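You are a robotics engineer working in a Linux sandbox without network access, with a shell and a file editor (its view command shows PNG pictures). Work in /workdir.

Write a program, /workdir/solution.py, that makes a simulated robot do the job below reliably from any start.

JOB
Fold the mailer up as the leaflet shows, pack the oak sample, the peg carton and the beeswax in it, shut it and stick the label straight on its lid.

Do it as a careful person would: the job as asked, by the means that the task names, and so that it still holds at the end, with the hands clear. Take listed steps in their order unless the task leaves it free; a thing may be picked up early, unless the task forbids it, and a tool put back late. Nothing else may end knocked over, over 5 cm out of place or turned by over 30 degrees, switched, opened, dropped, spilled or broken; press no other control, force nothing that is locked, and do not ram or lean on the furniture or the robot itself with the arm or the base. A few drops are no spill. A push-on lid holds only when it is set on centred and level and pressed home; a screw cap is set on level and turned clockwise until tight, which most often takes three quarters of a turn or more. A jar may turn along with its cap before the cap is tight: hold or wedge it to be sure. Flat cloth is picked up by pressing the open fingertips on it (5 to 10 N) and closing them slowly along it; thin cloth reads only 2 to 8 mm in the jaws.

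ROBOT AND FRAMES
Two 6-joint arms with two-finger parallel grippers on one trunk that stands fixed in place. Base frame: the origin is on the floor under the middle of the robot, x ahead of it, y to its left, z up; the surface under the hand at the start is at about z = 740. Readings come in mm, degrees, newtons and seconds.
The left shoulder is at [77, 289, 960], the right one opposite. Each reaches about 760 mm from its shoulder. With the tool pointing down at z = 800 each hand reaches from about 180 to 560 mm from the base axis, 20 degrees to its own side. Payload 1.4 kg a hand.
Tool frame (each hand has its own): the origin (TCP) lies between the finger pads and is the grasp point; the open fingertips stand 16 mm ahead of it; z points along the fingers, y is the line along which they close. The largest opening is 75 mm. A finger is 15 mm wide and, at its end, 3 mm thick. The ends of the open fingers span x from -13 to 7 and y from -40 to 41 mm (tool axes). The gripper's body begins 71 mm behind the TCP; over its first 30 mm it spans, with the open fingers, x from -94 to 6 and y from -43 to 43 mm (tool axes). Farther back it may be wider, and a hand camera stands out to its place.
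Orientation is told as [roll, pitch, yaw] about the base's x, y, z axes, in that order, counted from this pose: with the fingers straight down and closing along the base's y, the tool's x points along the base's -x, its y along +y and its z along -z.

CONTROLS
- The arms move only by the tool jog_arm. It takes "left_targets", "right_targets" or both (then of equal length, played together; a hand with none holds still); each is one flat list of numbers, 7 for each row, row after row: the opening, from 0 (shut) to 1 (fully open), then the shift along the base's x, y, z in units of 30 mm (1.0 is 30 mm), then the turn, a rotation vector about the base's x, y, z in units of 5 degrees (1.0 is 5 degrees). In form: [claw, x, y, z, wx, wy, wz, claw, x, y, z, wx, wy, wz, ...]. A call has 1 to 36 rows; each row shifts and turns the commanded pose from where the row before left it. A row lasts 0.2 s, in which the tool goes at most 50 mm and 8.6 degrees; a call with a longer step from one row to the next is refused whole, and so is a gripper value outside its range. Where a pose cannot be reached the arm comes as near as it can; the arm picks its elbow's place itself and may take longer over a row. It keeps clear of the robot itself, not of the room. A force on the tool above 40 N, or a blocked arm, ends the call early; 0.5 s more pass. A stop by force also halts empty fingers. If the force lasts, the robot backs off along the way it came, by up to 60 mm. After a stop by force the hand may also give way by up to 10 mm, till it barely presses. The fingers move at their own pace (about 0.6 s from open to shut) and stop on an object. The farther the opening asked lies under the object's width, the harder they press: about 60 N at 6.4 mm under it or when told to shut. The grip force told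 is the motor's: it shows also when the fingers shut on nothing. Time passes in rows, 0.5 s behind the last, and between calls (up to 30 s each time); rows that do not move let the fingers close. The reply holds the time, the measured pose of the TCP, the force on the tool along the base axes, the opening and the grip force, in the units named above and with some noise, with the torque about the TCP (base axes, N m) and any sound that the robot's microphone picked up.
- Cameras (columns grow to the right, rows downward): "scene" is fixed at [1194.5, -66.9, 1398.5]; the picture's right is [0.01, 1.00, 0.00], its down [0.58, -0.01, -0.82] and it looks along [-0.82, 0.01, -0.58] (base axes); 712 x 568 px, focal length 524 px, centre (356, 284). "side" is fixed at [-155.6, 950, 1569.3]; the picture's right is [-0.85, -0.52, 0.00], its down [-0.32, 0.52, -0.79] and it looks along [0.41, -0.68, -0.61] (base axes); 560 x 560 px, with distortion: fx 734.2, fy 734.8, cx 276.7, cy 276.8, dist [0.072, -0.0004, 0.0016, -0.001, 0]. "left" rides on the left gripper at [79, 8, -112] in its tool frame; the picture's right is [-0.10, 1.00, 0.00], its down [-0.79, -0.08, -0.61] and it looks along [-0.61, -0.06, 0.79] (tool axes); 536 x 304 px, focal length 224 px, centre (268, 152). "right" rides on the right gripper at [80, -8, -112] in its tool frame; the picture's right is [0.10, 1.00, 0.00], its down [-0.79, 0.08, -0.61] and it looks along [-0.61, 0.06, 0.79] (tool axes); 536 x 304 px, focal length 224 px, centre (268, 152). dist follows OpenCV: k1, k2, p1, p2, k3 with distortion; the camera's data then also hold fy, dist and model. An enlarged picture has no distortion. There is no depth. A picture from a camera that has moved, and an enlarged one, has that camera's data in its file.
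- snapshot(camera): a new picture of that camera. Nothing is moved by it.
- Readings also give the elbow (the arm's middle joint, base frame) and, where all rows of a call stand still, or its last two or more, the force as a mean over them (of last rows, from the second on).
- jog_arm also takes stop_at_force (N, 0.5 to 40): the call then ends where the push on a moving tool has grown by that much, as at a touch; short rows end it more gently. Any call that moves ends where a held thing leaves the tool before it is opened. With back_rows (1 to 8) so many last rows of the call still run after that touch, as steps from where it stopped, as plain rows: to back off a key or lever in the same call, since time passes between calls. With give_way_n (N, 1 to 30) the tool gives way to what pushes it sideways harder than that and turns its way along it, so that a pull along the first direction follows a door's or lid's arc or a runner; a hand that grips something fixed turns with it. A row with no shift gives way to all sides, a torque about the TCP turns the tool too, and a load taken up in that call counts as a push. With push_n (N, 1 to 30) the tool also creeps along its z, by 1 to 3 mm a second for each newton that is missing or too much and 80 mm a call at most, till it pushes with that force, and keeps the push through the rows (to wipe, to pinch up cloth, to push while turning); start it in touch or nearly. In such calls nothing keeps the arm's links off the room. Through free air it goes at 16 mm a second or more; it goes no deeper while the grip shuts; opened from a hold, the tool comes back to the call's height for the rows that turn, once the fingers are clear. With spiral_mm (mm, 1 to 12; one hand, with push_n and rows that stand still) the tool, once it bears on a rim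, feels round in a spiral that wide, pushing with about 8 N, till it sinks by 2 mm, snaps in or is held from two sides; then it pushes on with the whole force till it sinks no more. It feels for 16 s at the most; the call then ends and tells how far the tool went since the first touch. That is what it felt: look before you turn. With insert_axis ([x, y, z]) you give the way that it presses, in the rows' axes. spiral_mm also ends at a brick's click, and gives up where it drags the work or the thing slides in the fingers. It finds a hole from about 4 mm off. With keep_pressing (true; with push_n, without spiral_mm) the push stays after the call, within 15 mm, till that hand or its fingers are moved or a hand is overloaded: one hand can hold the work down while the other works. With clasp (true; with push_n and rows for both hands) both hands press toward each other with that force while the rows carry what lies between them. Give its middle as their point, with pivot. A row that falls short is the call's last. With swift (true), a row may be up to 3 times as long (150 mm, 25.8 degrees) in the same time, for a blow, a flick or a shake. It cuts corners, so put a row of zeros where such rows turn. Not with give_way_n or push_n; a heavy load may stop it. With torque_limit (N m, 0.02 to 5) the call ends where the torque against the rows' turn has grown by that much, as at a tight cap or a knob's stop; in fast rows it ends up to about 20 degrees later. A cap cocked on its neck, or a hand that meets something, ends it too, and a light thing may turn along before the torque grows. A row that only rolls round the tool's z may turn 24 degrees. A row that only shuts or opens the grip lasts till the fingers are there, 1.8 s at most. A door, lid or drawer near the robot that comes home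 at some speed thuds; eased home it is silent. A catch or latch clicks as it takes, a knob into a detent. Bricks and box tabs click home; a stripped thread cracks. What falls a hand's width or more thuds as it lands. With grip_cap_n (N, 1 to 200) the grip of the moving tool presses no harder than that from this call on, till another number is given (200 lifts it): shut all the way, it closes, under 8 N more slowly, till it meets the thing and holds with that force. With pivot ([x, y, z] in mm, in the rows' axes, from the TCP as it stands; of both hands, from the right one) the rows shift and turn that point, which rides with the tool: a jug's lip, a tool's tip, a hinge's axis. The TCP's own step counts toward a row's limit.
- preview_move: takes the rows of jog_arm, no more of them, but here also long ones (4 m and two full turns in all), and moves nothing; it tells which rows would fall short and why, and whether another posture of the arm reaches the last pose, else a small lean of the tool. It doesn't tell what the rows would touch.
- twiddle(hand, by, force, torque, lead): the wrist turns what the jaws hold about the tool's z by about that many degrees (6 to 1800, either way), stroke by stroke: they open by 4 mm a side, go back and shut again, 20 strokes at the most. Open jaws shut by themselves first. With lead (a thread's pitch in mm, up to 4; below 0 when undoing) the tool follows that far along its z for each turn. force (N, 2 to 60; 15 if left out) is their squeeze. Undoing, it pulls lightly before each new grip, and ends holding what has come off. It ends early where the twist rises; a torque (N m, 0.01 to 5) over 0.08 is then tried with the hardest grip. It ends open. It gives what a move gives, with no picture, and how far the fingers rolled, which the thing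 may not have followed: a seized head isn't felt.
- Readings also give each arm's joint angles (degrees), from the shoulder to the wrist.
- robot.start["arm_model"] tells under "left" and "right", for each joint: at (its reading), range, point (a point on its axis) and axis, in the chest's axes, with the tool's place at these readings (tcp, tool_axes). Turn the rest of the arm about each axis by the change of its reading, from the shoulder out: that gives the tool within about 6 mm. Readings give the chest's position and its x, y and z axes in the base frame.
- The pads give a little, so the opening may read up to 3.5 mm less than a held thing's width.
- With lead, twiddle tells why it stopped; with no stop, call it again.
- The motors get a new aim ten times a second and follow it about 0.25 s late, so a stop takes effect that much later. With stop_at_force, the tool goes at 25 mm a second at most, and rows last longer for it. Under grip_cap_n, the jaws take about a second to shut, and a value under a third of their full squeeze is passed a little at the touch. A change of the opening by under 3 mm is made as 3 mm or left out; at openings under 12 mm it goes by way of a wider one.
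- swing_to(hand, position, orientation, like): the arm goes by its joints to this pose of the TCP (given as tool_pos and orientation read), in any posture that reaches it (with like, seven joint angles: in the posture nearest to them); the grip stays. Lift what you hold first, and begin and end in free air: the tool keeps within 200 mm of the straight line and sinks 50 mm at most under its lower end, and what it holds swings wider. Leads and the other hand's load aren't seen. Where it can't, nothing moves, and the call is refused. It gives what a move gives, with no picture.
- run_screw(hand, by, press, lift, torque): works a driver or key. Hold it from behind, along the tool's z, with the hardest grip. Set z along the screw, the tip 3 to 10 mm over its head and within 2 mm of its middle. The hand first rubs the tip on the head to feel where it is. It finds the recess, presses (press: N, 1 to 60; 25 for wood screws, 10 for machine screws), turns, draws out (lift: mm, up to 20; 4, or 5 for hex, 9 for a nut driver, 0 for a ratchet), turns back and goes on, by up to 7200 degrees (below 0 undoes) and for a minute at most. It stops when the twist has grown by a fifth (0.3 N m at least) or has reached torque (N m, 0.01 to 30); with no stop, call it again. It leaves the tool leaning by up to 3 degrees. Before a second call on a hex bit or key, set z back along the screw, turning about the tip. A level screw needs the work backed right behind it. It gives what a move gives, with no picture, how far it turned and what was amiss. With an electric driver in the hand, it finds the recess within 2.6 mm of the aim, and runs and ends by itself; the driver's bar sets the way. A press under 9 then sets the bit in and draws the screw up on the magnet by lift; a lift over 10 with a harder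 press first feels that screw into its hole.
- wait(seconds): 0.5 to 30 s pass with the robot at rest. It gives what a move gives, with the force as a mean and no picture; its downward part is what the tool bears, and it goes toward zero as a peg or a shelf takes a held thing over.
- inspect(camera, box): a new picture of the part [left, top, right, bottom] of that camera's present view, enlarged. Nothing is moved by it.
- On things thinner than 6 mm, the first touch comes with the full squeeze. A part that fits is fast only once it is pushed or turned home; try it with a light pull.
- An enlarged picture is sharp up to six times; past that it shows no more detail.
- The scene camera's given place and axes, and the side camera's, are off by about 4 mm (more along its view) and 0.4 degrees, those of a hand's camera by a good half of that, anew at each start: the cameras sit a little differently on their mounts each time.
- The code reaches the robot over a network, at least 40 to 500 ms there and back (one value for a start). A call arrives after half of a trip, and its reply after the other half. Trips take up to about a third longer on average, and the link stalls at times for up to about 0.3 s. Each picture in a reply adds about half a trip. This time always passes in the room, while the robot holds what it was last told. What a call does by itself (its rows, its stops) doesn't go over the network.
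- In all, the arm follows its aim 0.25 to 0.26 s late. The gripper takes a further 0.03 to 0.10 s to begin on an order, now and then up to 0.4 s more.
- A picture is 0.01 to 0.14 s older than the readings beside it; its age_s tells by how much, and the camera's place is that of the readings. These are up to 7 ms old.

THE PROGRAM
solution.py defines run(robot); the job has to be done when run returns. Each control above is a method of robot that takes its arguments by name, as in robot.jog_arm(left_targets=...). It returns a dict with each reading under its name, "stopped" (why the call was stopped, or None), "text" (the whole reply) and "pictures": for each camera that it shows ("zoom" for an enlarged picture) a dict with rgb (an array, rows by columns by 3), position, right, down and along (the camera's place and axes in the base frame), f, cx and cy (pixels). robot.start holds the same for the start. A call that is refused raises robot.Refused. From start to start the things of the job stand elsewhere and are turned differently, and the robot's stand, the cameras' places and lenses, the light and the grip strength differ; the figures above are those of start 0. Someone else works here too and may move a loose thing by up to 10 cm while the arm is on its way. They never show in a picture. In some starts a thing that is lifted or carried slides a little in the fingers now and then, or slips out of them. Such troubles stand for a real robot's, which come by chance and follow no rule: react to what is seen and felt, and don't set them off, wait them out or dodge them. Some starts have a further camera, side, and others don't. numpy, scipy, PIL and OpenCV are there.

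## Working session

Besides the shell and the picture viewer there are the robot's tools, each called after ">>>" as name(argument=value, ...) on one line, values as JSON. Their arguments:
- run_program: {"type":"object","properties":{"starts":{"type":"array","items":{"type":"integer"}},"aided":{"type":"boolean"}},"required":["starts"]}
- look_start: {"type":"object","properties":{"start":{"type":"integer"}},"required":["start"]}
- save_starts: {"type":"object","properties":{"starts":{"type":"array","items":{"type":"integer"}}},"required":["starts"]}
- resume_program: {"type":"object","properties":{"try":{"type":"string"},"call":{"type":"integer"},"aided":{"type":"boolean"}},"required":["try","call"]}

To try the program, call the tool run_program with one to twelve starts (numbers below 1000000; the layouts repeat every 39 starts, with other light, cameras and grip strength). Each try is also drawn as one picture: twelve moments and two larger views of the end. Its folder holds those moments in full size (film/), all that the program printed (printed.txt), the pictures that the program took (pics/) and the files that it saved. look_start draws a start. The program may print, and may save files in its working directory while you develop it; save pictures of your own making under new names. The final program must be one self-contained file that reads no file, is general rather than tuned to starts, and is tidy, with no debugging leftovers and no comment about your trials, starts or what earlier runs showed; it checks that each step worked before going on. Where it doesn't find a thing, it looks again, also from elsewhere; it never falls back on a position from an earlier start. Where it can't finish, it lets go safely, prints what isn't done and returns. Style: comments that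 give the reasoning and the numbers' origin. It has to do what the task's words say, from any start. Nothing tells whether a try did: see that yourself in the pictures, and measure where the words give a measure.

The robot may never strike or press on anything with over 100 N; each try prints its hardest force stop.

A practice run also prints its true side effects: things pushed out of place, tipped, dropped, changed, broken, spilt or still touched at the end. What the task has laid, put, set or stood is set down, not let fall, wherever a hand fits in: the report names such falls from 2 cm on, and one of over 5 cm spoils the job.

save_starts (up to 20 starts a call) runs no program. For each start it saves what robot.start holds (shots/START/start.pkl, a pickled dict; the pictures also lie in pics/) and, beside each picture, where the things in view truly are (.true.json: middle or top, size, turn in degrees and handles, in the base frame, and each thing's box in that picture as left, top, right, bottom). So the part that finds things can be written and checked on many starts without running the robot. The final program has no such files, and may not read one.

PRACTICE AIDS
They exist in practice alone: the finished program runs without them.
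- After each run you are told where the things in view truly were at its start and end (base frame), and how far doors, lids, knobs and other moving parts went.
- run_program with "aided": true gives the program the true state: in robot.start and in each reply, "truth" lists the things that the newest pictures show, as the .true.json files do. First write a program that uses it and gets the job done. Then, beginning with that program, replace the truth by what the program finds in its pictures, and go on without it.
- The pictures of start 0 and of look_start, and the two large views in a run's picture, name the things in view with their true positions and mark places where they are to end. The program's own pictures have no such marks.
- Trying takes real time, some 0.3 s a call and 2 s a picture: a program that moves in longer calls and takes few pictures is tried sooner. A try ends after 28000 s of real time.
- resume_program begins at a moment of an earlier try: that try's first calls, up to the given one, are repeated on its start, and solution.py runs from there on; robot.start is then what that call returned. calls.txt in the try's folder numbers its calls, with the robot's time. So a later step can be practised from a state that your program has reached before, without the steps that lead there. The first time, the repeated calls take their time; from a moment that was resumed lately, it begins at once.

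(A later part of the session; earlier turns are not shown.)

```bash
cd /workdir; cat src/d_move.py src/e_work.py
```

```text
# ---------------------------------------------------------------- moving

OPEN = 75.0
ROW = 0.2
# Degrees that each joint gives for a newton metre.
GIVE = np.array([0.72, 0.72, 0.72, 5.7, 5.7, 5.7])


class Hindered(Exception):
    """A step did not go as it should."""


class Aim:
    """Where a hand is to be: its true pose, its opening, and the force that it is to put on the tool point `at`."""

    def __init__(self, tool, width, force=(0, 0, 0), at=(0, 0, 16)):
        self.tool, self.width, self.force, self.at = tool, width, np.array(force, float), np.array(at, float)

    def moved(self, T):
        return Aim(T @ self.tool, self.width, T[:3, :3] @ self.force, self.at)

    def but(self, width=None, force=None):
        return Aim(self.tool, self.width if width is None else width, self.force if force is None else force, self.at)

    def mirrored(self):
        flip = np.diag([-1.0, 1, 1, 1]) @ self.tool @ np.diag([1.0, -1, 1, 1])
        return Aim(flip, self.width, self.force * (-1, 1, 1), self.at * (1, -1, 1))

    def toward(self, other, share):
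        tool = nudge(between(self.tool, other.tool) * share, self.tool[:3, 3]) @ self.tool
        return Aim(tool, other.width, self.force + (other.force - self.force) * share, other.at)


def aim(point, camera, lean=(0, 0), width=0.0, force=(0, 0, 0), at=(0, 0, 16)):
    """The hand with its point `at` on `point`, fingers down, the camera's side toward the bearing `camera`,
    and its top leant toward +u and then toward +v by `lean`."""
    turn = spin(-X, lean[1]) @ spin(Y, lean[0]) @ spin(Z, camera) @ spin(X, 180)
    return Aim(shift(*point) @ turn @ shift(*-np.array(at, float)), width, force, at)


def fingertip(width, finger=0):
    """The corners of a fingertip (+1 or -1 along the tool's y), or of both (0)."""
    sides = [s * (width / 2 + y) for s in ([finger] if finger else [1, -1]) for y in (0, 4.5)]
    return np.array([(x, y, 16.3) for x in (-8.5, 7) for y in sides])


def touch(point, way, camera, lean=(0, 0), width=0.0, force=(0, 0, 0), finger=0):
    """As `aim`, with the fingertip that leads along `way` just touching the plane across it at `point`."""
    corners = fingertip(width, finger)
    middle = corners.mean(0)
    turn = aim(point, camera, lean).tool[:3, :3]
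    ahead = ((corners - middle) @ turn.T @ way).max()
    return aim(np.array(point) - ahead * np.array(way), camera, lean, width, force, middle)


def finger_skin(width, finger):
    """Points on the edges of a finger's last 44 mm (or of both fingers'), from its outline in the pictures."""
    z = np.arange(16.3, -28, -1.5)
    slope, back = np.interp(-z, (-16.3, 0, 20, 33), (-8.5, -19.5, -32, -48)), np.interp(-z, (-16.3, 0, 12, 28), (4.5, 5.5, 8, 14))
    return np.concatenate([np.c_[x + 0 * z, s * (width / 2 + y) + 0 * z, z] for s in ([finger] if finger else [1, -1])
                           for x, y in ((7, 0), (7, back), (-8.5, back), (slope, 0), (slope, 4.5))])


def against(panel, frame, spot, camera, lean, width=0.0, finger=0, force=(0, 0, 0)):
    """The hand with its fingertip behind `spot` of a panel, so near that the finger touches the outer face.
    `force` is told in the flat blank's axes."""
    tip = fingertip(width, finger).mean(0)
    hand = aim(apply(frame, (*spot, 0)), camera, lean, width, frame[:3, :3] @ force, tip)
    skin = apply(inverse(frame) @ hand.tool, finger_skin(width, finger))
    over = skin[owner_at(skin) == list(PANELS).index(panel) + 1, 2].max()
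    return hand.moved(shift(*-over * frame[:3, 2]))


def hooked(frame, edge, inward, camera, lean, tip, overlap=0.0, along=0.0, across=0.0, width=0.0):
    """The hand with its point `tip` reaching `overlap` past a panel's edge, behind its outer face. It pushes
    `along` the panel (`inward` from the edge) and `across` it."""
    inward, normal = frame[:3, :3] @ inward, frame[:3, 2]
    hand = aim(apply(frame, (*edge, 0)), camera, lean, width, along * inward + across * normal, tip)
    fingers = hand.tool[:3, 2]
    return hand.moved(shift(*overlap * (fingers if fingers @ normal < 0 else inward)))


class Arm:
    """Turns aims into rows. The joints stick till the command leads them by a certain angle, which is learnt."""

    def __init__(self, world, hand, start):
        self.world, self.hand, self.chain = world, hand, world.chains[hand]
        self.lead = np.outer([-1, 1], [0.3, 1.0, 0.8, 0.6, 0.6, 0.4])
        self.way, self.adrift = np.zeros(6), False
        self.read(start)
        self.command, self.aim, self.aim_q = self.told, Aim(self.tool(), OPEN), self.q

    def read(self, reply):
        turn = Rotation.from_euler("xyz", reply[self.hand + "_orientation"], degrees=True).as_matrix()
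        self.told = pose(turn @ np.diag([-1.0, 1, -1]), reply[self.hand + "_tool_pos"])
        self.q = self.chain.solve(self.told, np.array(reply[self.hand + "_joint angles"])[REAL_JOINTS])[0]
        self.width = reply[self.hand + "_width"]
        self.force = np.array(reply[self.hand + "_contact_force"])

    def tool(self):
        return self.world.correction(self.hand, self.q, self.way) @ self.told

    def torques(self, q, goal):
        wrench = np.r_[goal.force, np.cross(goal.tool[:3, :3] @ goal.at, goal.force) * np.radians(1)]
        return wrench @ self.chain.jacobian(q) / np.radians(1) / 1000

    def row(self, goal):
        q = self.aim_q
        for _ in range(2):
            q = self.chain.solve(inverse(self.world.correction(self.hand, q, self.way)) @ goal.tool, q)[0]
        told = inverse(self.world.correction(self.hand, q, self.way)) @ goal.tool
        load = GIVE * self.torques(q, goal)
        change = q - self.aim_q + 0.3 * (load - GIVE * self.torques(self.aim_q, self.aim))
        self.way = np.clip(self.way + change / 0.1, -1, 1)
        lead = self.lead.mean(0) + (self.lead[1] - self.lead[0]) / 2 * self.way + load
        command = self.chain.forward(q + lead)[0] @ inverse(self.chain.forward(q)[0]) @ told
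        step = between(self.command, command)
        self.command, self.aim, self.aim_q = command, goal, q
        n = int(max(np.linalg.norm(step[:3]) / 48, np.linalg.norm(step[3:]) / 8.3)) + 1
        return [[goal.width / OPEN, *(step[:3] / n / 30), *(step[3:] / n / 5)]] * n

    def learn(self):
        lead = self.chain.solve(self.command, self.q)[0] - self.q
        for side, moved in enumerate((self.way < -0.99, self.way > 0.99)):
            self.lead[side, moved] += 0.7 * np.clip(lead - self.lead[side], -0.8, 0.8)[moved]

    def restart(self):
        """Lets the next move set out from where the hand is, not from where it was to be."""
        self.aim, self.aim_q = Aim(self.tool(), self.aim.width), self.q


class Rig:
    """The robot, as told in the world's true frame."""

    def __init__(self, robot):
        self.robot = robot
        self.world = World(robot.start)
        self.arms = {hand: Arm(self.world, hand, robot.start) for hand in HANDS}
        for hand in HANDS:
            self.world.mounts[hand] = find_mount(View(robot.start["pictures"][hand]), hand)[0]

    def call(self, tool, **arguments):
        return getattr(self.robot, tool)(**arguments)

    def play(self, paths, speed, rest=0, carrying=False, **options):
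        """Takes each hand through its aims (the hands' n-th aims together) at `speed` mm a second."""
        marks, last = [], {hand: self.arms[hand].aim for hand in paths}
        for k in range(max(map(len, paths.values()))):
            ends, count = {hand: path[min(k, len(path) - 1)] for hand, path in paths.items()}, 1
            for hand, end in ends.items():
                change = between(last[hand].tool, end.tool)
                length = max(np.linalg.norm(change[:3]), np.linalg.norm(change[3:]) * 3,
                             np.linalg.norm(end.force - last[hand].force) * 2)
                count = max(count, length / (speed * ROW), np.linalg.norm(change[3:]) / 7.5)
            count = int(np.ceil(count - 0.05))
            marks += [{hand: last[hand].toward(end, (i + 1) / count) for hand, end in ends.items()} for i in range(count)]
            last = ends
        marks += [last] * rest
        while marks:
            rows, ends = {hand: [] for hand in marks[0]}, [0]
            while len(ends) <= len(marks) and ends[-1] < 30:
                for hand, mark in marks[len(ends) - 1].items():
                    rows[hand] += self.arms[hand].row(mark)
                ends.append(max(map(len, rows.values())))
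                for made in rows.values():
                    made += [[made[-1][0]] + [0] * 6] * (ends[-1] - len(made))
            reply = self.call("jog_arm", **options, **{
                hand + "_targets": [float(x) for row in made for x in row] for hand, made in rows.items()})
            for arm in self.arms.values():
                arm.read(reply)
            done, stop = len(ends) - 1, reply["stopped"] or "out of reach" in reply["text"] and "a pose was out of reach"
            if stop:
                holding = {hand: arm.aim for hand, arm in self.arms.items() if hand not in rows and arm.aim.force.any()}
                for hand in HANDS if reply["stopped"] else rows:
                    self.arms[hand].command, self.arms[hand].adrift = self.arms[hand].told, True
                    self.arms[hand].restart()
                # Card that slips from the jaws, where it was only being bent, is no reason to give up.
                if carrying or "left the tool" not in stop:
                    raise Hindered(stop)
                done = min(np.searchsorted(ends, int(re.search(r"row (\d+)", stop)[1])), len(marks) - 1)
                marks = [{**mark, **holding} for mark in marks]
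            marks = marks[done:]
        return reply

    def go(self, speed=170, within=None, **paths):
        """Through free air; with `within`, it corrects till the fingertips are so many mm from the last aims."""
        for _ in range(4):
            for hand in paths:
                self.arms[hand].restart()
            self.play(paths, speed, rest=1 if within else 0)
            for hand in paths:
                self.arms[hand].learn()
            paths = {hand: path[-1:] for hand, path in paths.items() if within and np.linalg.norm(
                apply(self.arms[hand].tool(), path[-1].at) - apply(path[-1].tool, path[-1].at)) > within}
            if not paths:
                break

    def anchor(self, hand):
        """A stop leaves the commanded pose unknown; in free air, a swing to where the hand is sets it anew."""
        arm = self.arms[hand]
        turn = Rotation.from_matrix(arm.told[:3, :3] @ np.diag([-1.0, 1, -1])).as_euler("xyz", degrees=True)
        arm.command, arm.adrift = arm.told, False
        arm.read(self.call("swing_to", hand=hand, position=arm.told[:3, 3].tolist(), orientation=turn.tolist()))

    def push(self, speed=50, rest=0, **paths):
        """In touch with something: the lag tells nothing about the joints' friction then."""
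        return self.play(paths, speed, rest)

    def view(self, name, picture=None):
        view = View(picture or self.call("snapshot", camera=name)["pictures"][name])
        view.name = name
        if name in HANDS:
            view.q, view.way = self.arms[name].q, self.arms[name].way
        self.world.place(view)
        view.hidden = np.maximum(*(hand_mask(view, arm.tool(), arm.width) for arm in self.arms.values()))
        return view

    def look(self, *names, **options):
        return self.world.fit([self.view(name) for name in names], **options)


# ---------------------------------------------------------------- folding

def hinge(crease, angle):
    _, at, axis, _ = PANELS[crease]
    return spin(axis, angle, at)


def steps(first, last, size=14):
    return np.linspace(first, last, int(abs(last - first) / size) + 2)


def blend(x, knots, *rows):
    """Each row's value at x, of values told at the knots."""
    return [np.interp(x, knots, row) for row in rows]


OTHER = {"left": "right", "right": "left"}
NOTHING = np.zeros(3)
# A right fit finds 35 to 80 % of the edges (the arms hide the rest), a wrong one under 15 %.
FITS = 0.27
PARKED = aim((200, -10, 100), 0, (20, 0), OPEN)


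class Worker(Rig):
    """Moves about the mailer. All are told in its frame, as for the right hand; the left mirrors them."""

    def placed(self, hand, aims):
        return [(a.mirrored() if hand == "left" else a).moved(self.world.floor()) for a in aims]

    def own(self, hand):
        """The hand's last aim, as the moves tell it."""
        last = self.arms[hand].aim.moved(inverse(self.world.floor()))
        return last.mirrored() if hand == "left" else last

    def angle(self, crease):
        return self.world.angles()[crease]

    def panel(self, hand, name, changed=()):
        """A panel's frame as the hand's moves tell it, with some creases at other angles than now."""
        angles = {crease.replace(hand, "right") if hand in crease else crease.replace("right", "left"): angle
                  for crease, angle in self.world.angles().items()}
        return panel_frames(np.eye(4), {**angles, **dict(changed)})[name]

    def move(self, hand, *aims, **options):
        self.go(**options, **{hand: self.placed(hand, aims)})

    def press(self, hand, *aims, speed=50, rest=0, **options):
        return self.play({hand: self.placed(hand, aims)}, speed, rest, **options)

    def park(self, *hands):
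        paths = {}
        for hand in hands:
            now = self.own(hand).but(force=NOTHING)
            height = apply(now.tool, now.at)[2]
            paths[hand] = self.placed(hand, [now.moved(shift(z=max(105 - height, 0))), PARKED])
        self.go(**paths)
        for hand in hands:
            if self.arms[hand].adrift:
                self.anchor(hand)

    def survey(self, ranges=(), slid=3, cameras=HANDS):
        """Looks how the mailer lies; `ranges` tell between which angles the creases that were worked on may be."""
        world, views = self.world, [self.view(name) for name in cameras]
        ranges, before, tries = dict(ranges), (world.x.copy(), world.P.copy()), []
        for reach in (slid, max(slid, 25), 70):
            world.x, world.P = before[0].copy(), before[1].copy()
            for view in views:
                world.place(view)
            choices = {index: world.x[index] + np.linspace(-1, 1, 15 if reach < 40 else 29) * span
                       for index, span in zip(world.at["mailer"], (reach, reach, reach / 2)) if reach > 5}
            choices.update({world.index(crease): steps(*span, 2.5) for crease, span in ranges.items()})
            world.search(views, choices)
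            for crease in ranges:
                world.expect(crease, self.angle(crease), 4)
            world.loosen(min(reach, 20), min(reach, 20) / 3)
            good, sought = world.fit(views)
            tries.append((good / max(sought, 60), world.x, world.P))
            if tries[-1][0] > FITS:
                break
        share, world.x, world.P = max(tries, key=lambda tried: tried[0])
        return share

    def hold(self, hand, spot, camera, lean, width=0, force=22):
        """Presses the mailer on the table with the fingertips."""
        down = touch((*spot, CARD), -Z, camera, lean, width)
        self.move(hand, down.moved(shift(z=105)), down.moved(shift(z=6)))
        self.press(hand, down, down.but(force=-force * Z), speed=70)

    def let_go(self, hand):
        self.press(hand, self.own(hand).but(force=NOTHING), speed=100)
        self.park(hand)
```

```bash
cd /workdir; cat src/f_push.py src/y_dev.py src/z_exp.py
```

```text
# ---------------------------------------------------------------- pushing the blank to where it can be worked on
# Places on the table are complex numbers here (x + iy); a lie is the blank's place and its turn, of length 1.

SIDE = {"left": 1, "right": -1}
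# Where the blank's friction acts and its radius of gyration, from the area of its panels.
FRICTION_MIDDLE, FRICTION_RADIUS = 50j, 165.0
# Edges that a fingertip can push on, with their inward normals; the last three rise with the lid.
PUSH_SITES = [(236, -1), (207 + 54j, -1j), (207 - 54j, 1j), (45 - 127.5j, 1j), (144 - 86j, -1),
              (144 + 86j, -1), (141 + 197j, -1), (131 + 117.5j, -0.47 - 0.88j)]
RUN_UP = 19.0


def flat(points):
    return np.asarray(points)[..., 0] + 1j * np.asarray(points)[..., 1]


def bearing(z):
    return np.degrees(np.angle(z))


def heading(degrees):
    return np.exp(1j * np.radians(degrees))


def pushed(site, force, travel):
    """The blank's shift and turn, in its own frame, while a fingertip that sticks at `site` travels so far."""
    rate = (np.conj(site - FRICTION_MIDDLE) * force).imag / FRICTION_RADIUS ** 2 + 1e-9
    turn = np.exp(1j * rate * travel / np.abs(force + 1j * rate * (site - FRICTION_MIDDLE)))
    return (force - 1j * rate * FRICTION_MIDDLE) * (turn - 1) / (1j * rate), turn


def apart(place, turn, goals):
    """How far each lie is from the nearest of the goals."""
    middles = [p + r * FRICTION_MIDDLE for p, r in ((place, turn), goals)]
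    return np.hypot(np.abs(middles[0][..., None] - middles[1]),
                    FRICTION_RADIUS * np.angle(turn[..., None] / goals[1])).min(-1)


class Room:
    """How far each place on the table is from the nearest of some outlines, each widened by its own margin."""

    def __init__(self, outlines):
        self.distance = np.full((300, 500), 999, np.float32)
        for outline, margin in outlines:
            free = np.ones((300, 500), np.uint8)
            cv2.fillPoly(free, [np.round(np.c_[outline.imag / 4 + 250, outline.real / 4]).astype(np.int32)], 0)
            signed = cv2.distanceTransform(free, cv2.DIST_L2, 5) - cv2.distanceTransform(1 - free, cv2.DIST_L2, 5)
            self.distance = np.minimum(self.distance, 4 * signed - margin)

    def __call__(self, z):
        return self.distance[np.clip(z.real / 4 + 0.5, 0, 299).astype(int), np.clip(z.imag / 4 + 250.5, 0, 499).astype(int)]


class Pusher(Worker):
    def lie(self):
        x, y, yaw = self.world.x[self.world.at["mailer"]]
        return np.array([x + 1j * y]), np.array([heading(yaw)])

    def footprint(self):
        """Points on the blank's outline, seen from above, that are low enough to meet the feeder."""
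        frames = np.array(list(panel_frames(np.eye(4), self.world.angles()).values()))[EDGE_PANEL]
        points = (np.einsum("nij,nj->ni", frames[:, :3, :3], EDGE_POINT) + frames[:, :3, 3])[EDGE_CUT]
        return flat(points[points[:, 2] < 85][::7])

    def reach(self, hand, z):
        """By how many mm an upright hand's place on the table is within its reach and clear of the crossbar."""
        distance = np.abs(z - flat(self.arms[hand].chain.points[0]))
        return np.min([505 - distance, distance - 215, z.real - 232, SIDE[hand] * z.imag + 90], 0)

    def next_push(self, goals, within):
        """The first push of the shortest series that a beam search finds toward one of the goals."""
        sites = PUSH_SITES[:5] if self.angle("back") > 5 else PUSH_SITES
        sites = sites + [(-np.conj(site), -np.conj(normal)) for site, normal in sites]
        pushes = np.array([(site, normal, normal * heading(slant), travel) for site, normal in sites
                           for slant in (-18, 0, 18) for travel in (10, 18, 28, 40, 54, 70, 88, 108)])
        site, normal, force, travel = pushes.T
        for_blank, for_hand = Room(self.outlines(8, 12)), Room(self.outlines(32, 65))
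        outline = self.footprint()
        place, turn = self.lie()
        # What is too near already may stay so, but get no nearer.
        least = min(for_blank(place + turn * outline).min() - 1, 0)
        first, best = None, (np.inf, None)
        for depth in range(7):
            p, r = place[:, None], turn[:, None]
            lies = [(p + r * step, r * spun) for step, spun in (pushed(site, force, travel.real * k) for k in (0.5, 1))]
            tips = np.array([p + r * (site - RUN_UP * normal)] + [p2 + r2 * (site - 7 * normal) for p2, r2 in lies])
            fine = (np.max([self.reach(hand, tips).min(0) for hand in HANDS], 0) > 0) & (for_hand(tips).min(0) > 0)
            parent, action = np.nonzero(fine & (lies[1][0].real > 255))
            fine = np.min([for_blank(p2[parent, action, None] + r2[parent, action, None] * outline).min(1)
                           for p2, r2 in lies], 0) >= least
            parent, action = parent[fine], action[fine]
            if len(parent) == 0:
                break
            place, turn = (part[parent, action] for part in lies[1])
            left = apart(place, turn, goals)
            # Of series that end alike, the one whose first push gains most is the least hurt by a surprise.
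            first = np.c_[action, left] if first is None else first[parent]
            cost = np.maximum(left, 0.7 * within) + 0.12 * first[:, 1]
            order = np.argsort(cost)
            if cost[order[0]] + 0.7 * within * depth < best[0]:
                best = cost[order[0]] + 0.7 * within * depth, int(first[order[0], 0])
            if left[order[0]] < 0.7 * within:
                break
            cells = np.round(np.c_[place.real, place.imag, np.angle(turn) * FRICTION_RADIUS][order] / 14)
            kept = order[np.sort(np.unique(cells, axis=0, return_index=True)[1])[:120]]
            place, turn, first = place[kept], turn[kept], first[kept]
        if best[1] is None:
            raise Hindered("no edge of the blank can be pushed")
        return pushes[best[1]]

    def push_blank(self, site, normal, force, travel):
        (place,), (turn,) = self.lie()
        step, spun = pushed(site, force, np.linspace(0, travel.real, 5))
        tips = place + turn * np.r_[site - RUN_UP * normal, step + spun * (site - 7 * normal)]
        hand = max(HANDS, key=lambda hand: self.reach(hand, tips).min())
        # The camera points outward, as far as the wrist turns; the 4 degrees of lean keep the tip from riding up.
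        arm_bearing = SIDE[hand] * bearing(tips.mean() - flat(self.arms[hand].chain.points[0]))
        camera, lean = SIDE[hand] * max(90, arm_bearing + 80), 4 * turn * normal
        ways = np.gradient(tips) / np.abs(np.gradient(tips))
        path = [touch((tip.real, tip.imag, TABLE), -Z, camera, (lean.real, lean.imag), 0,
                      (2.5 * way.real, 2.5 * way.imag, -2)) for tip, way in zip(tips, ways)]
        start = path[0].but(force=NOTHING)
        self.stand_by(OTHER[hand])
        self.go(**{hand: [start.moved(shift(z=95)), start.moved(shift(z=5))]}, within=2.5)
        self.push(50, 1, **{hand: [start.but(force=-3 * Z)]})
        self.push(60, 1, **{hand: path[1:]})
        back = path[-1].but(force=NOTHING).moved(shift(-6 * ways[-1].real, -6 * ways[-1].imag, 3))
        self.go(**{hand: [back, back.moved(shift(z=110))]})
        place, turn = place + turn * step[-1], turn * spun[-1]
        self.world.reset(self.world.at["mailer"], (place.real, place.imag, bearing(turn)), (3, 3, 1))
        self.say(f'push {hand} {site} {force:.1f} {travel.real} -> {place:.0f} {bearing(turn):.0f}')
        self.survey((), 12 + travel.real / 3, (hand, "scene"))

    def bring(self, goals, within=14):
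        """Pushes the blank till it lies near one of the goals (x, y, yaw)."""
        goals = flat(goals), heading(np.array(goals)[:, 2])
        for _ in range(24):
            if apart(*self.lie(), goals)[0] < within:
                return
            self.push_blank(*self.next_push(goals, within))
        raise Hindered("the blank could not be pushed to a place where it can be folded")

    def stand_by(self, *hands):
        """Takes hands up and out to their own sides."""
        paths = {}
        for hand in hands:
            now, aside = self.arms[hand].aim.but(force=NOTHING), aim((330, 330 * SIDE[hand], 880), 120 * SIDE[hand], (0, 15 * SIDE[hand]), OPEN)
            if np.abs(between(now.tool, aside.tool)).max() > 1:
                paths[hand] = [now.moved(shift(z=max(860 - now.tool[2, 3], 0))), aside]
        if paths:
            self.go(**paths)


import pickle, os, copy, time, traceback, glob, re
np.set_printoptions(precision=1, suppress=True, linewidth=200)
FAKE = os.environ.get('V'); NUMBER = int(FAKE or re.findall(r'start(\d+)', os.getcwd())[-1])
class Stub:
    def __init__(s, robot, start): s.robot, s.start = robot, start
    def __getattr__(s, k): return getattr(s.robot, k)
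TOP = globals().get('Packer', Folder)
class Dev(TOP):
    def __init__(s, robot):
        s.n = 0; s.tr = {}; s.fits = []; s.out = open('log.txt', 'a'); s.clock = 0; s.done = None; s.fresh = []; c = None; now = robot.start
        if now['clock'] > 1:
            f = min(glob.glob(f'/workdir/ckpt/{NUMBER}_*.pkl'), key=lambda f: (round(abs(float(f[:-4].split('_')[-1]) - now['clock']), 1), -os.path.getmtime(f)))
            c = pickle.load(open(f, 'rb')); robot = Stub(robot, c['start']); s.say('resumed', f, now['clock'])
        s.upd(robot.start); s.cams = {k: View(v) for k, v in robot.start['pictures'].items() if k not in HANDS}
        super().__init__(robot)
        if c:
            s.__dict__.update(c['dev']); s.world.__dict__.update(c['world'])
            for h, a in s.arms.items():
                a.__dict__.update(c[h]); a.aim = Aim(**c[h + 'aim']); a.read(now)
        fit = s.world.fit
        def logged(views, *a, **o):
            w = s.world; x, P = w.x.copy(), w.P.copy(); g = fit(views, *a, **o); vs = []
            for v in views:
                v = copy.copy(v); v.rgb = v.rgb.clip(0, 255).astype(np.uint8); vs.append(v.__dict__)
            s.fits.append(dict(n=s.n, views=vs, x0=x, P0=P, x=w.x.copy(), mounts=w.mounts, truth={k: s.tr[k] for k in s.fresh}))
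            if s.done: s.say(f'   look {s.n} {g[0]}/{g[1]}', w.x[w.at['mailer']], ' '.join(f'{s.short(k)}={a:.0f}' for k, a in w.angles().items() if abs(a) > 1.5), '|', s.state())
            return g
        s.world.fit = logged
    def checkpoint(s, name):
        s.done = name
        if FAKE: return
        s.call('wait', seconds=0.5)
        c = dict(start=s.robot.start, dev={k: v for k, v in s.__dict__.items() if k in ('n', 'tr', 'done') + KEEP}, world={k: v for k, v in s.world.__dict__.items() if k not in ('chains', 'fit')})
        for h, a in s.arms.items(): c[h] = {k: v for k, v in a.__dict__.items() if k not in ('world', 'chain', 'aim')}; c[h + 'aim'] = a.aim.__dict__
        pickle.dump(c, open(f'/workdir/ckpt/{NUMBER}_{name}_{s.clock}.pkl', 'wb')); s.say(f'== {name} done at call {s.n} t={s.clock:.0f}')
    def upd(s, r):
        for t in r.get('truth', []): s.tr[t['name']] = t
        if 'truth' in r: s.fresh = [t['name'] for t in r['truth']]
        s.clock = r.get('clock', s.clock)
        if 'left_grip_force' in r: s.last = r
    def call(s, tool, **a):
        r = super().call(tool, **a); s.n += 1; s.upd(r)
        if tool in ('jog_arm', 'swing_to', 'wait'):
            extra = [l for l in r['text'].split('\n') if not any(l.startswith(k) for k in ('clock', 'left_', 'right_', 'chest', 'left joints allow', 'right joints allow', 'stops so far'))]
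            extra += [(k, v) for k, v in r.items() if k not in s.robot.start and k != 'truth' and not k.startswith(HANDS)]
            if extra: s.say('  ', s.n, extra)
        return r
    def say(s, *a): print(*a, file=s.out, flush=True)
    def short(s, k): return ''.join(w[0] for w in k.split()) if ' ' in k else k[:2]
    def now(s, k, default=0): return s.tr.get('mailer ' + k, {}).get('now', default)
    def zoom(s, name, P, half):
        v = s.cams[name]; p = v.project(P); h = half * v.f[0] / v.depth(P)
        return s.call('inspect', camera=name, box=[int(p[0] - h), int(p[1] - h), int(p[0] + h), int(p[1] + h)])
    def peek(s, half=200):
        for n in s.cams: s.zoom(n, s.world.floor()[:3, 3] + (0, 0, 50), half)
    def state(s):
        m = s.tr.get('mailer')
        return ("M=%.0f,%.0f,%.0f,%.0f,%.0f " % (*m['centre'], m['yaw'], m['tilt']) if 'mailer' in s.fresh else '') + ' '.join(s.short(n[7:]) + f"={s.tr[n]['now']:.0f}" for n in s.fresh if abs(s.tr[n].get('now', 0)) >= 1.5)
    def show(s, tag, *hs):
        B = inverse(s.world.floor()); out = f"{s.n} t={s.clock:.0f} {tag}:"
        for h in hs:
            a = s.arms[h]; p = apply(B @ a.tool(), a.aim.at)
            out += f" {h[0]} {np.round(p).astype(int)} err{np.round(p - apply(B @ a.aim.tool, a.aim.at)).astype(int)} w{a.width:.1f} g{s.last[h + '_grip_force']:.0f} F{np.round(B[:3, :3] @ a.force).astype(int)}"
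        s.say(out, s.state())
    def outlines(s, low, tall):
        out = []
        for n, t in s.tr.items():
            if n in ('oak sample', 'peg carton', 'beeswax', 'label'):
                a, b = (120, 125) if n == 'label' else t['size'][:2]
                out.append((flat(t['centre']) + heading(t['yaw']) * (np.array([a + b * 1j, a - b * 1j, -a - b * 1j, -a + b * 1j]) / 2 + (28j if n == 'label' else 0)), tall if n == 'label' else low))
        return out
    def save(s):
        pickle.dump(dict(start={k: v for k, v in s.robot.start.items() if k != 'pictures'}, fits=s.fits), open('log.pkl', 'wb'))
KEEP = ()
def run(robot):
    d = Dev(robot); todo = stages(d); names = [n for n, _ in todo]
    try:
        for name, step in todo[names.index(d.done) + 1 if d.done else 0:]:
            step(); d.checkpoint(name)
    except Exception: print(traceback.format_exc())
    d.save()
def calibrate(d):
    w = d.world; m = d.tr['mailer']; w.reset(w.at['mailer'], [*m['centre'][:2], m['yaw']], [1, 1, .5])
    for h in HANDS: w.fit([d.view(h, d.robot.start['pictures'][h])], (30, 30, 20, 20, 12, 8, 5, 3, 2, 2))
    B = shift(*w.floor()[:3, 3]) @ spin(Z, -90)
    for (u, v, z), cam, lean in (((140, 20, 130), -80, (0, 0)), ((130, -30, 90), -40, (25, -12)), ((130, 20, 100), 0, (5, 0)), ((120, 0, 70), 0, (25, 0))):
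        d.go(left=[aim((-u, v, z), -180 - cam, (-lean[0], lean[1]), OPEN).moved(B)], right=[aim((u, v, z), cam, lean, OPEN).moved(B)])
        d.look('left', 'right', reaches=(20, 12, 8, 5, 3, 2, 2))
    d.park(*HANDS)
def place(x, y, yaw): return shift(x, y, TABLE) @ spin(Z, yaw)
def stages(d):
    def fake(**k):
        if FAKE:
            for c, a in k.items(): d.world.expect(c.replace('_', ' '), a, 1)
    if FAKE:
        up = d.fold_ear
        d.fold_ear = lambda h, c: (d.world.expect(f'{h} {c}', 6, 1), up(h, c))
        if os.environ.get('FROM'):
            d.done = os.environ['FROM']; w = d.world; w.reset(w.at['mailer'], [393, float(os.environ.get('BY', 7)), -90], [1, 1, 1]); fake(front=90, back=90, lid=-33)
            for h in HANDS:
                for c in ('front ear', 'back ear', 'outer', 'top', 'inner'): w.expect(f'{h} {c}', 90, 1)
            d.park(*HANDS)
    Y0 = {7: 28}.get(NUMBER, 15)
    return [('cal', lambda: calibrate(d)),
            ('place', lambda: (d.bring([(392, y, -92) for y in (Y0, Y0 + 6)], 12), d.park(*HANDS))),
            ('rbe', lambda: d.fold_ear('right', 'back ear')),
            ('rfe', lambda: d.fold_ear('right', 'front ear')),
            ('lbe', lambda: d.fold_ear('left', 'back ear')),
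            ('lfe', lambda: d.fold_ear('left', 'front ear')),
            ('ro', lambda: d.crease_flap('right')),
            ('lo', lambda: d.crease_flap('left')),
            ('front', lambda: d.crease_front()),
            ('back1', lambda: d.stroke('right', 'back', 32, -6)),
            ('back2', lambda: d.stroke('left', 'back', 63, -6)),
            ('lid', lambda: (d.bend_lid_back('right'), fake(lid=-33))),
            ('back3', lambda: d.stroke('right', 'back', 94, -6)),
            ('walls', lambda: (d.close_walls('right'), fake(front=91))),
            ('rroll', lambda: d.roll_side('right')),
            ('lroll', lambda: (d.let_go('left'), d.survey(), d.hold_side('right'), d.roll_side('left'))),
            ('free', lambda: (d.let_go('right'), d.survey(), d.peek())),
            ('raise', lambda: (d.steady('left'), d.raise_lid('right', 18), fake(lid=0))),
            ('rwing', lambda: (d.fold_wing('right'), d.peek())),
            ('lwing', lambda: (d.let_go('left'), d.survey(), d.park('right'), d.steady('right'), d.fold_wing('left'))),
            ('tuck', lambda: (d.crease_tuck('left'), d.peek())),
            ('shut', lambda: (d.shut('left'), d.let_go('right'), d.peek())),
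            ('lab', lambda: lab(d)), ('lay', lambda: lay(d)), ('off', lambda: off(d)),
            ]
def label_frame(d):
    t = d.tr['label']; return shift(*t['centre']) @ spin(Z, t['yaw'])
def jaws(phi, sk, al, side, s, w=0):
    p = np.array([-22 * sin(phi), -37, 0]); f = np.array([sin(phi), cos(phi), 0]); c = Z * side
    down = np.array([-sin(sk), cos(sk), 0])
    return Aim(spin(np.cross(Z, down), al, p + s * down) @ pose(np.c_[np.cross(c, f), c, f], p) @ shift(0, 0, -12), w)
def handzoom(d, hand, P, half):
    v = d.view(hand); c = v.project(P); h = half * v.f[0] / v.depth(P)
    d.call('inspect', camera=hand, box=[int(max(c[0] - h, 0)), int(max(c[1] - h * .8, 0)), int(min(c[0] + h, 535)), int(min(c[1] + h * .8, 303))])
def lshow(d, tag):
    d.show(tag, 'right'); d.say('    ', {k: v for k, v in d.tr['label'].items() if k not in ('box', 'name')}, 'label' in d.fresh)
def lab(d):
    L = label_frame(d); d.park('left'); d.anchor('right')
    def views(P, half=90):
        d.zoom('side', P, half)
    al = 60
    def under(th, w, off=0):
        e = lambda a: np.array([0, -29 * cos(a), 29 * sin(a)])
        return jaws(15, 0, al, -1, 16, w).moved(L @ shift(*e(th) - e(al) + (w / 2 - off) * np.array([0, sin(al), cos(al)])))
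    G = under(0, 56, 7); back = G.moved(shift(*-35 * G.tool[:3, 2]))
    d.go(right=[back.moved(shift(z=50)), back], within=2)
    d.go(right=[G], within=1.5, speed=60); views(apply(L, (0, -30, 0)), 60); lshow(d, 'around')
    d.push(30, 1, right=[under(th, np.interp(th, (0, al), (56, 16))) for th in steps(0, al, 12)]); views(apply(L, (0, -30, 0)), 60); lshow(d, 'lifted')
    d.push(50, 4, right=[under(al, 0)]); views(apply(L, (0, -30, 0)), 60); lshow(d, 'pinched')
    d.push(50, 1, right=[jaws(15, 0, 60, -1, 90).moved(L), jaws(15, 0, 60, -1, 90).moved(L @ shift(z=30))]); views(apply(L, (0, 0, 60))); lshow(d, 'peeled')
def laying(s, al=45, w=0):
    return jaws(15, 0, al, -1, s, w).moved(shift(20.5, 0, 72))
def lviews(d, half=100):
    P = apply(d.world.floor(), (20, 0, 90)); d.zoom('scene', P, half); d.zoom('side', P, half); handzoom(d, 'left', P, half)
def lay(d):
    d.move('left', aim((150, 30, 170), 0, (30, 0), OPEN))
    d.move('right', laying(87).moved(shift(z=50)), laying(87).moved(shift(z=12)), within=1.5); lviews(d); lshow(d, 'over')
    for s in (80, 50, 14):
        d.press('right', laying(s), speed=40, rest=1); lviews(d); lshow(d, f'laid {s}')
def off(d):
    on = aim((89, 27, 73), -59, (22, 8))
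    d.move('left', on.moved(shift(25, 0, 40)), on.moved(shift(z=7)), within=2); d.press('left', on, on.but(force=-16 * Z), rest=1); d.show('holds', 'left')
    G = laying(14, w=14)
    d.press('right', G, rest=3); lshow(d, 'opened')
    for k, s in enumerate((12, 24, 36, 50, 62)):
        d.press('right', G.moved(shift(0, -s, -2)), speed=40, rest=1); d.zoom('side', apply(d.world.floor(), (20, 0, 90)), 100); lshow(d, f'away {s}')
    d.let_go('left'); d.park('right'); lviews(d); lshow(d, 'free')
```

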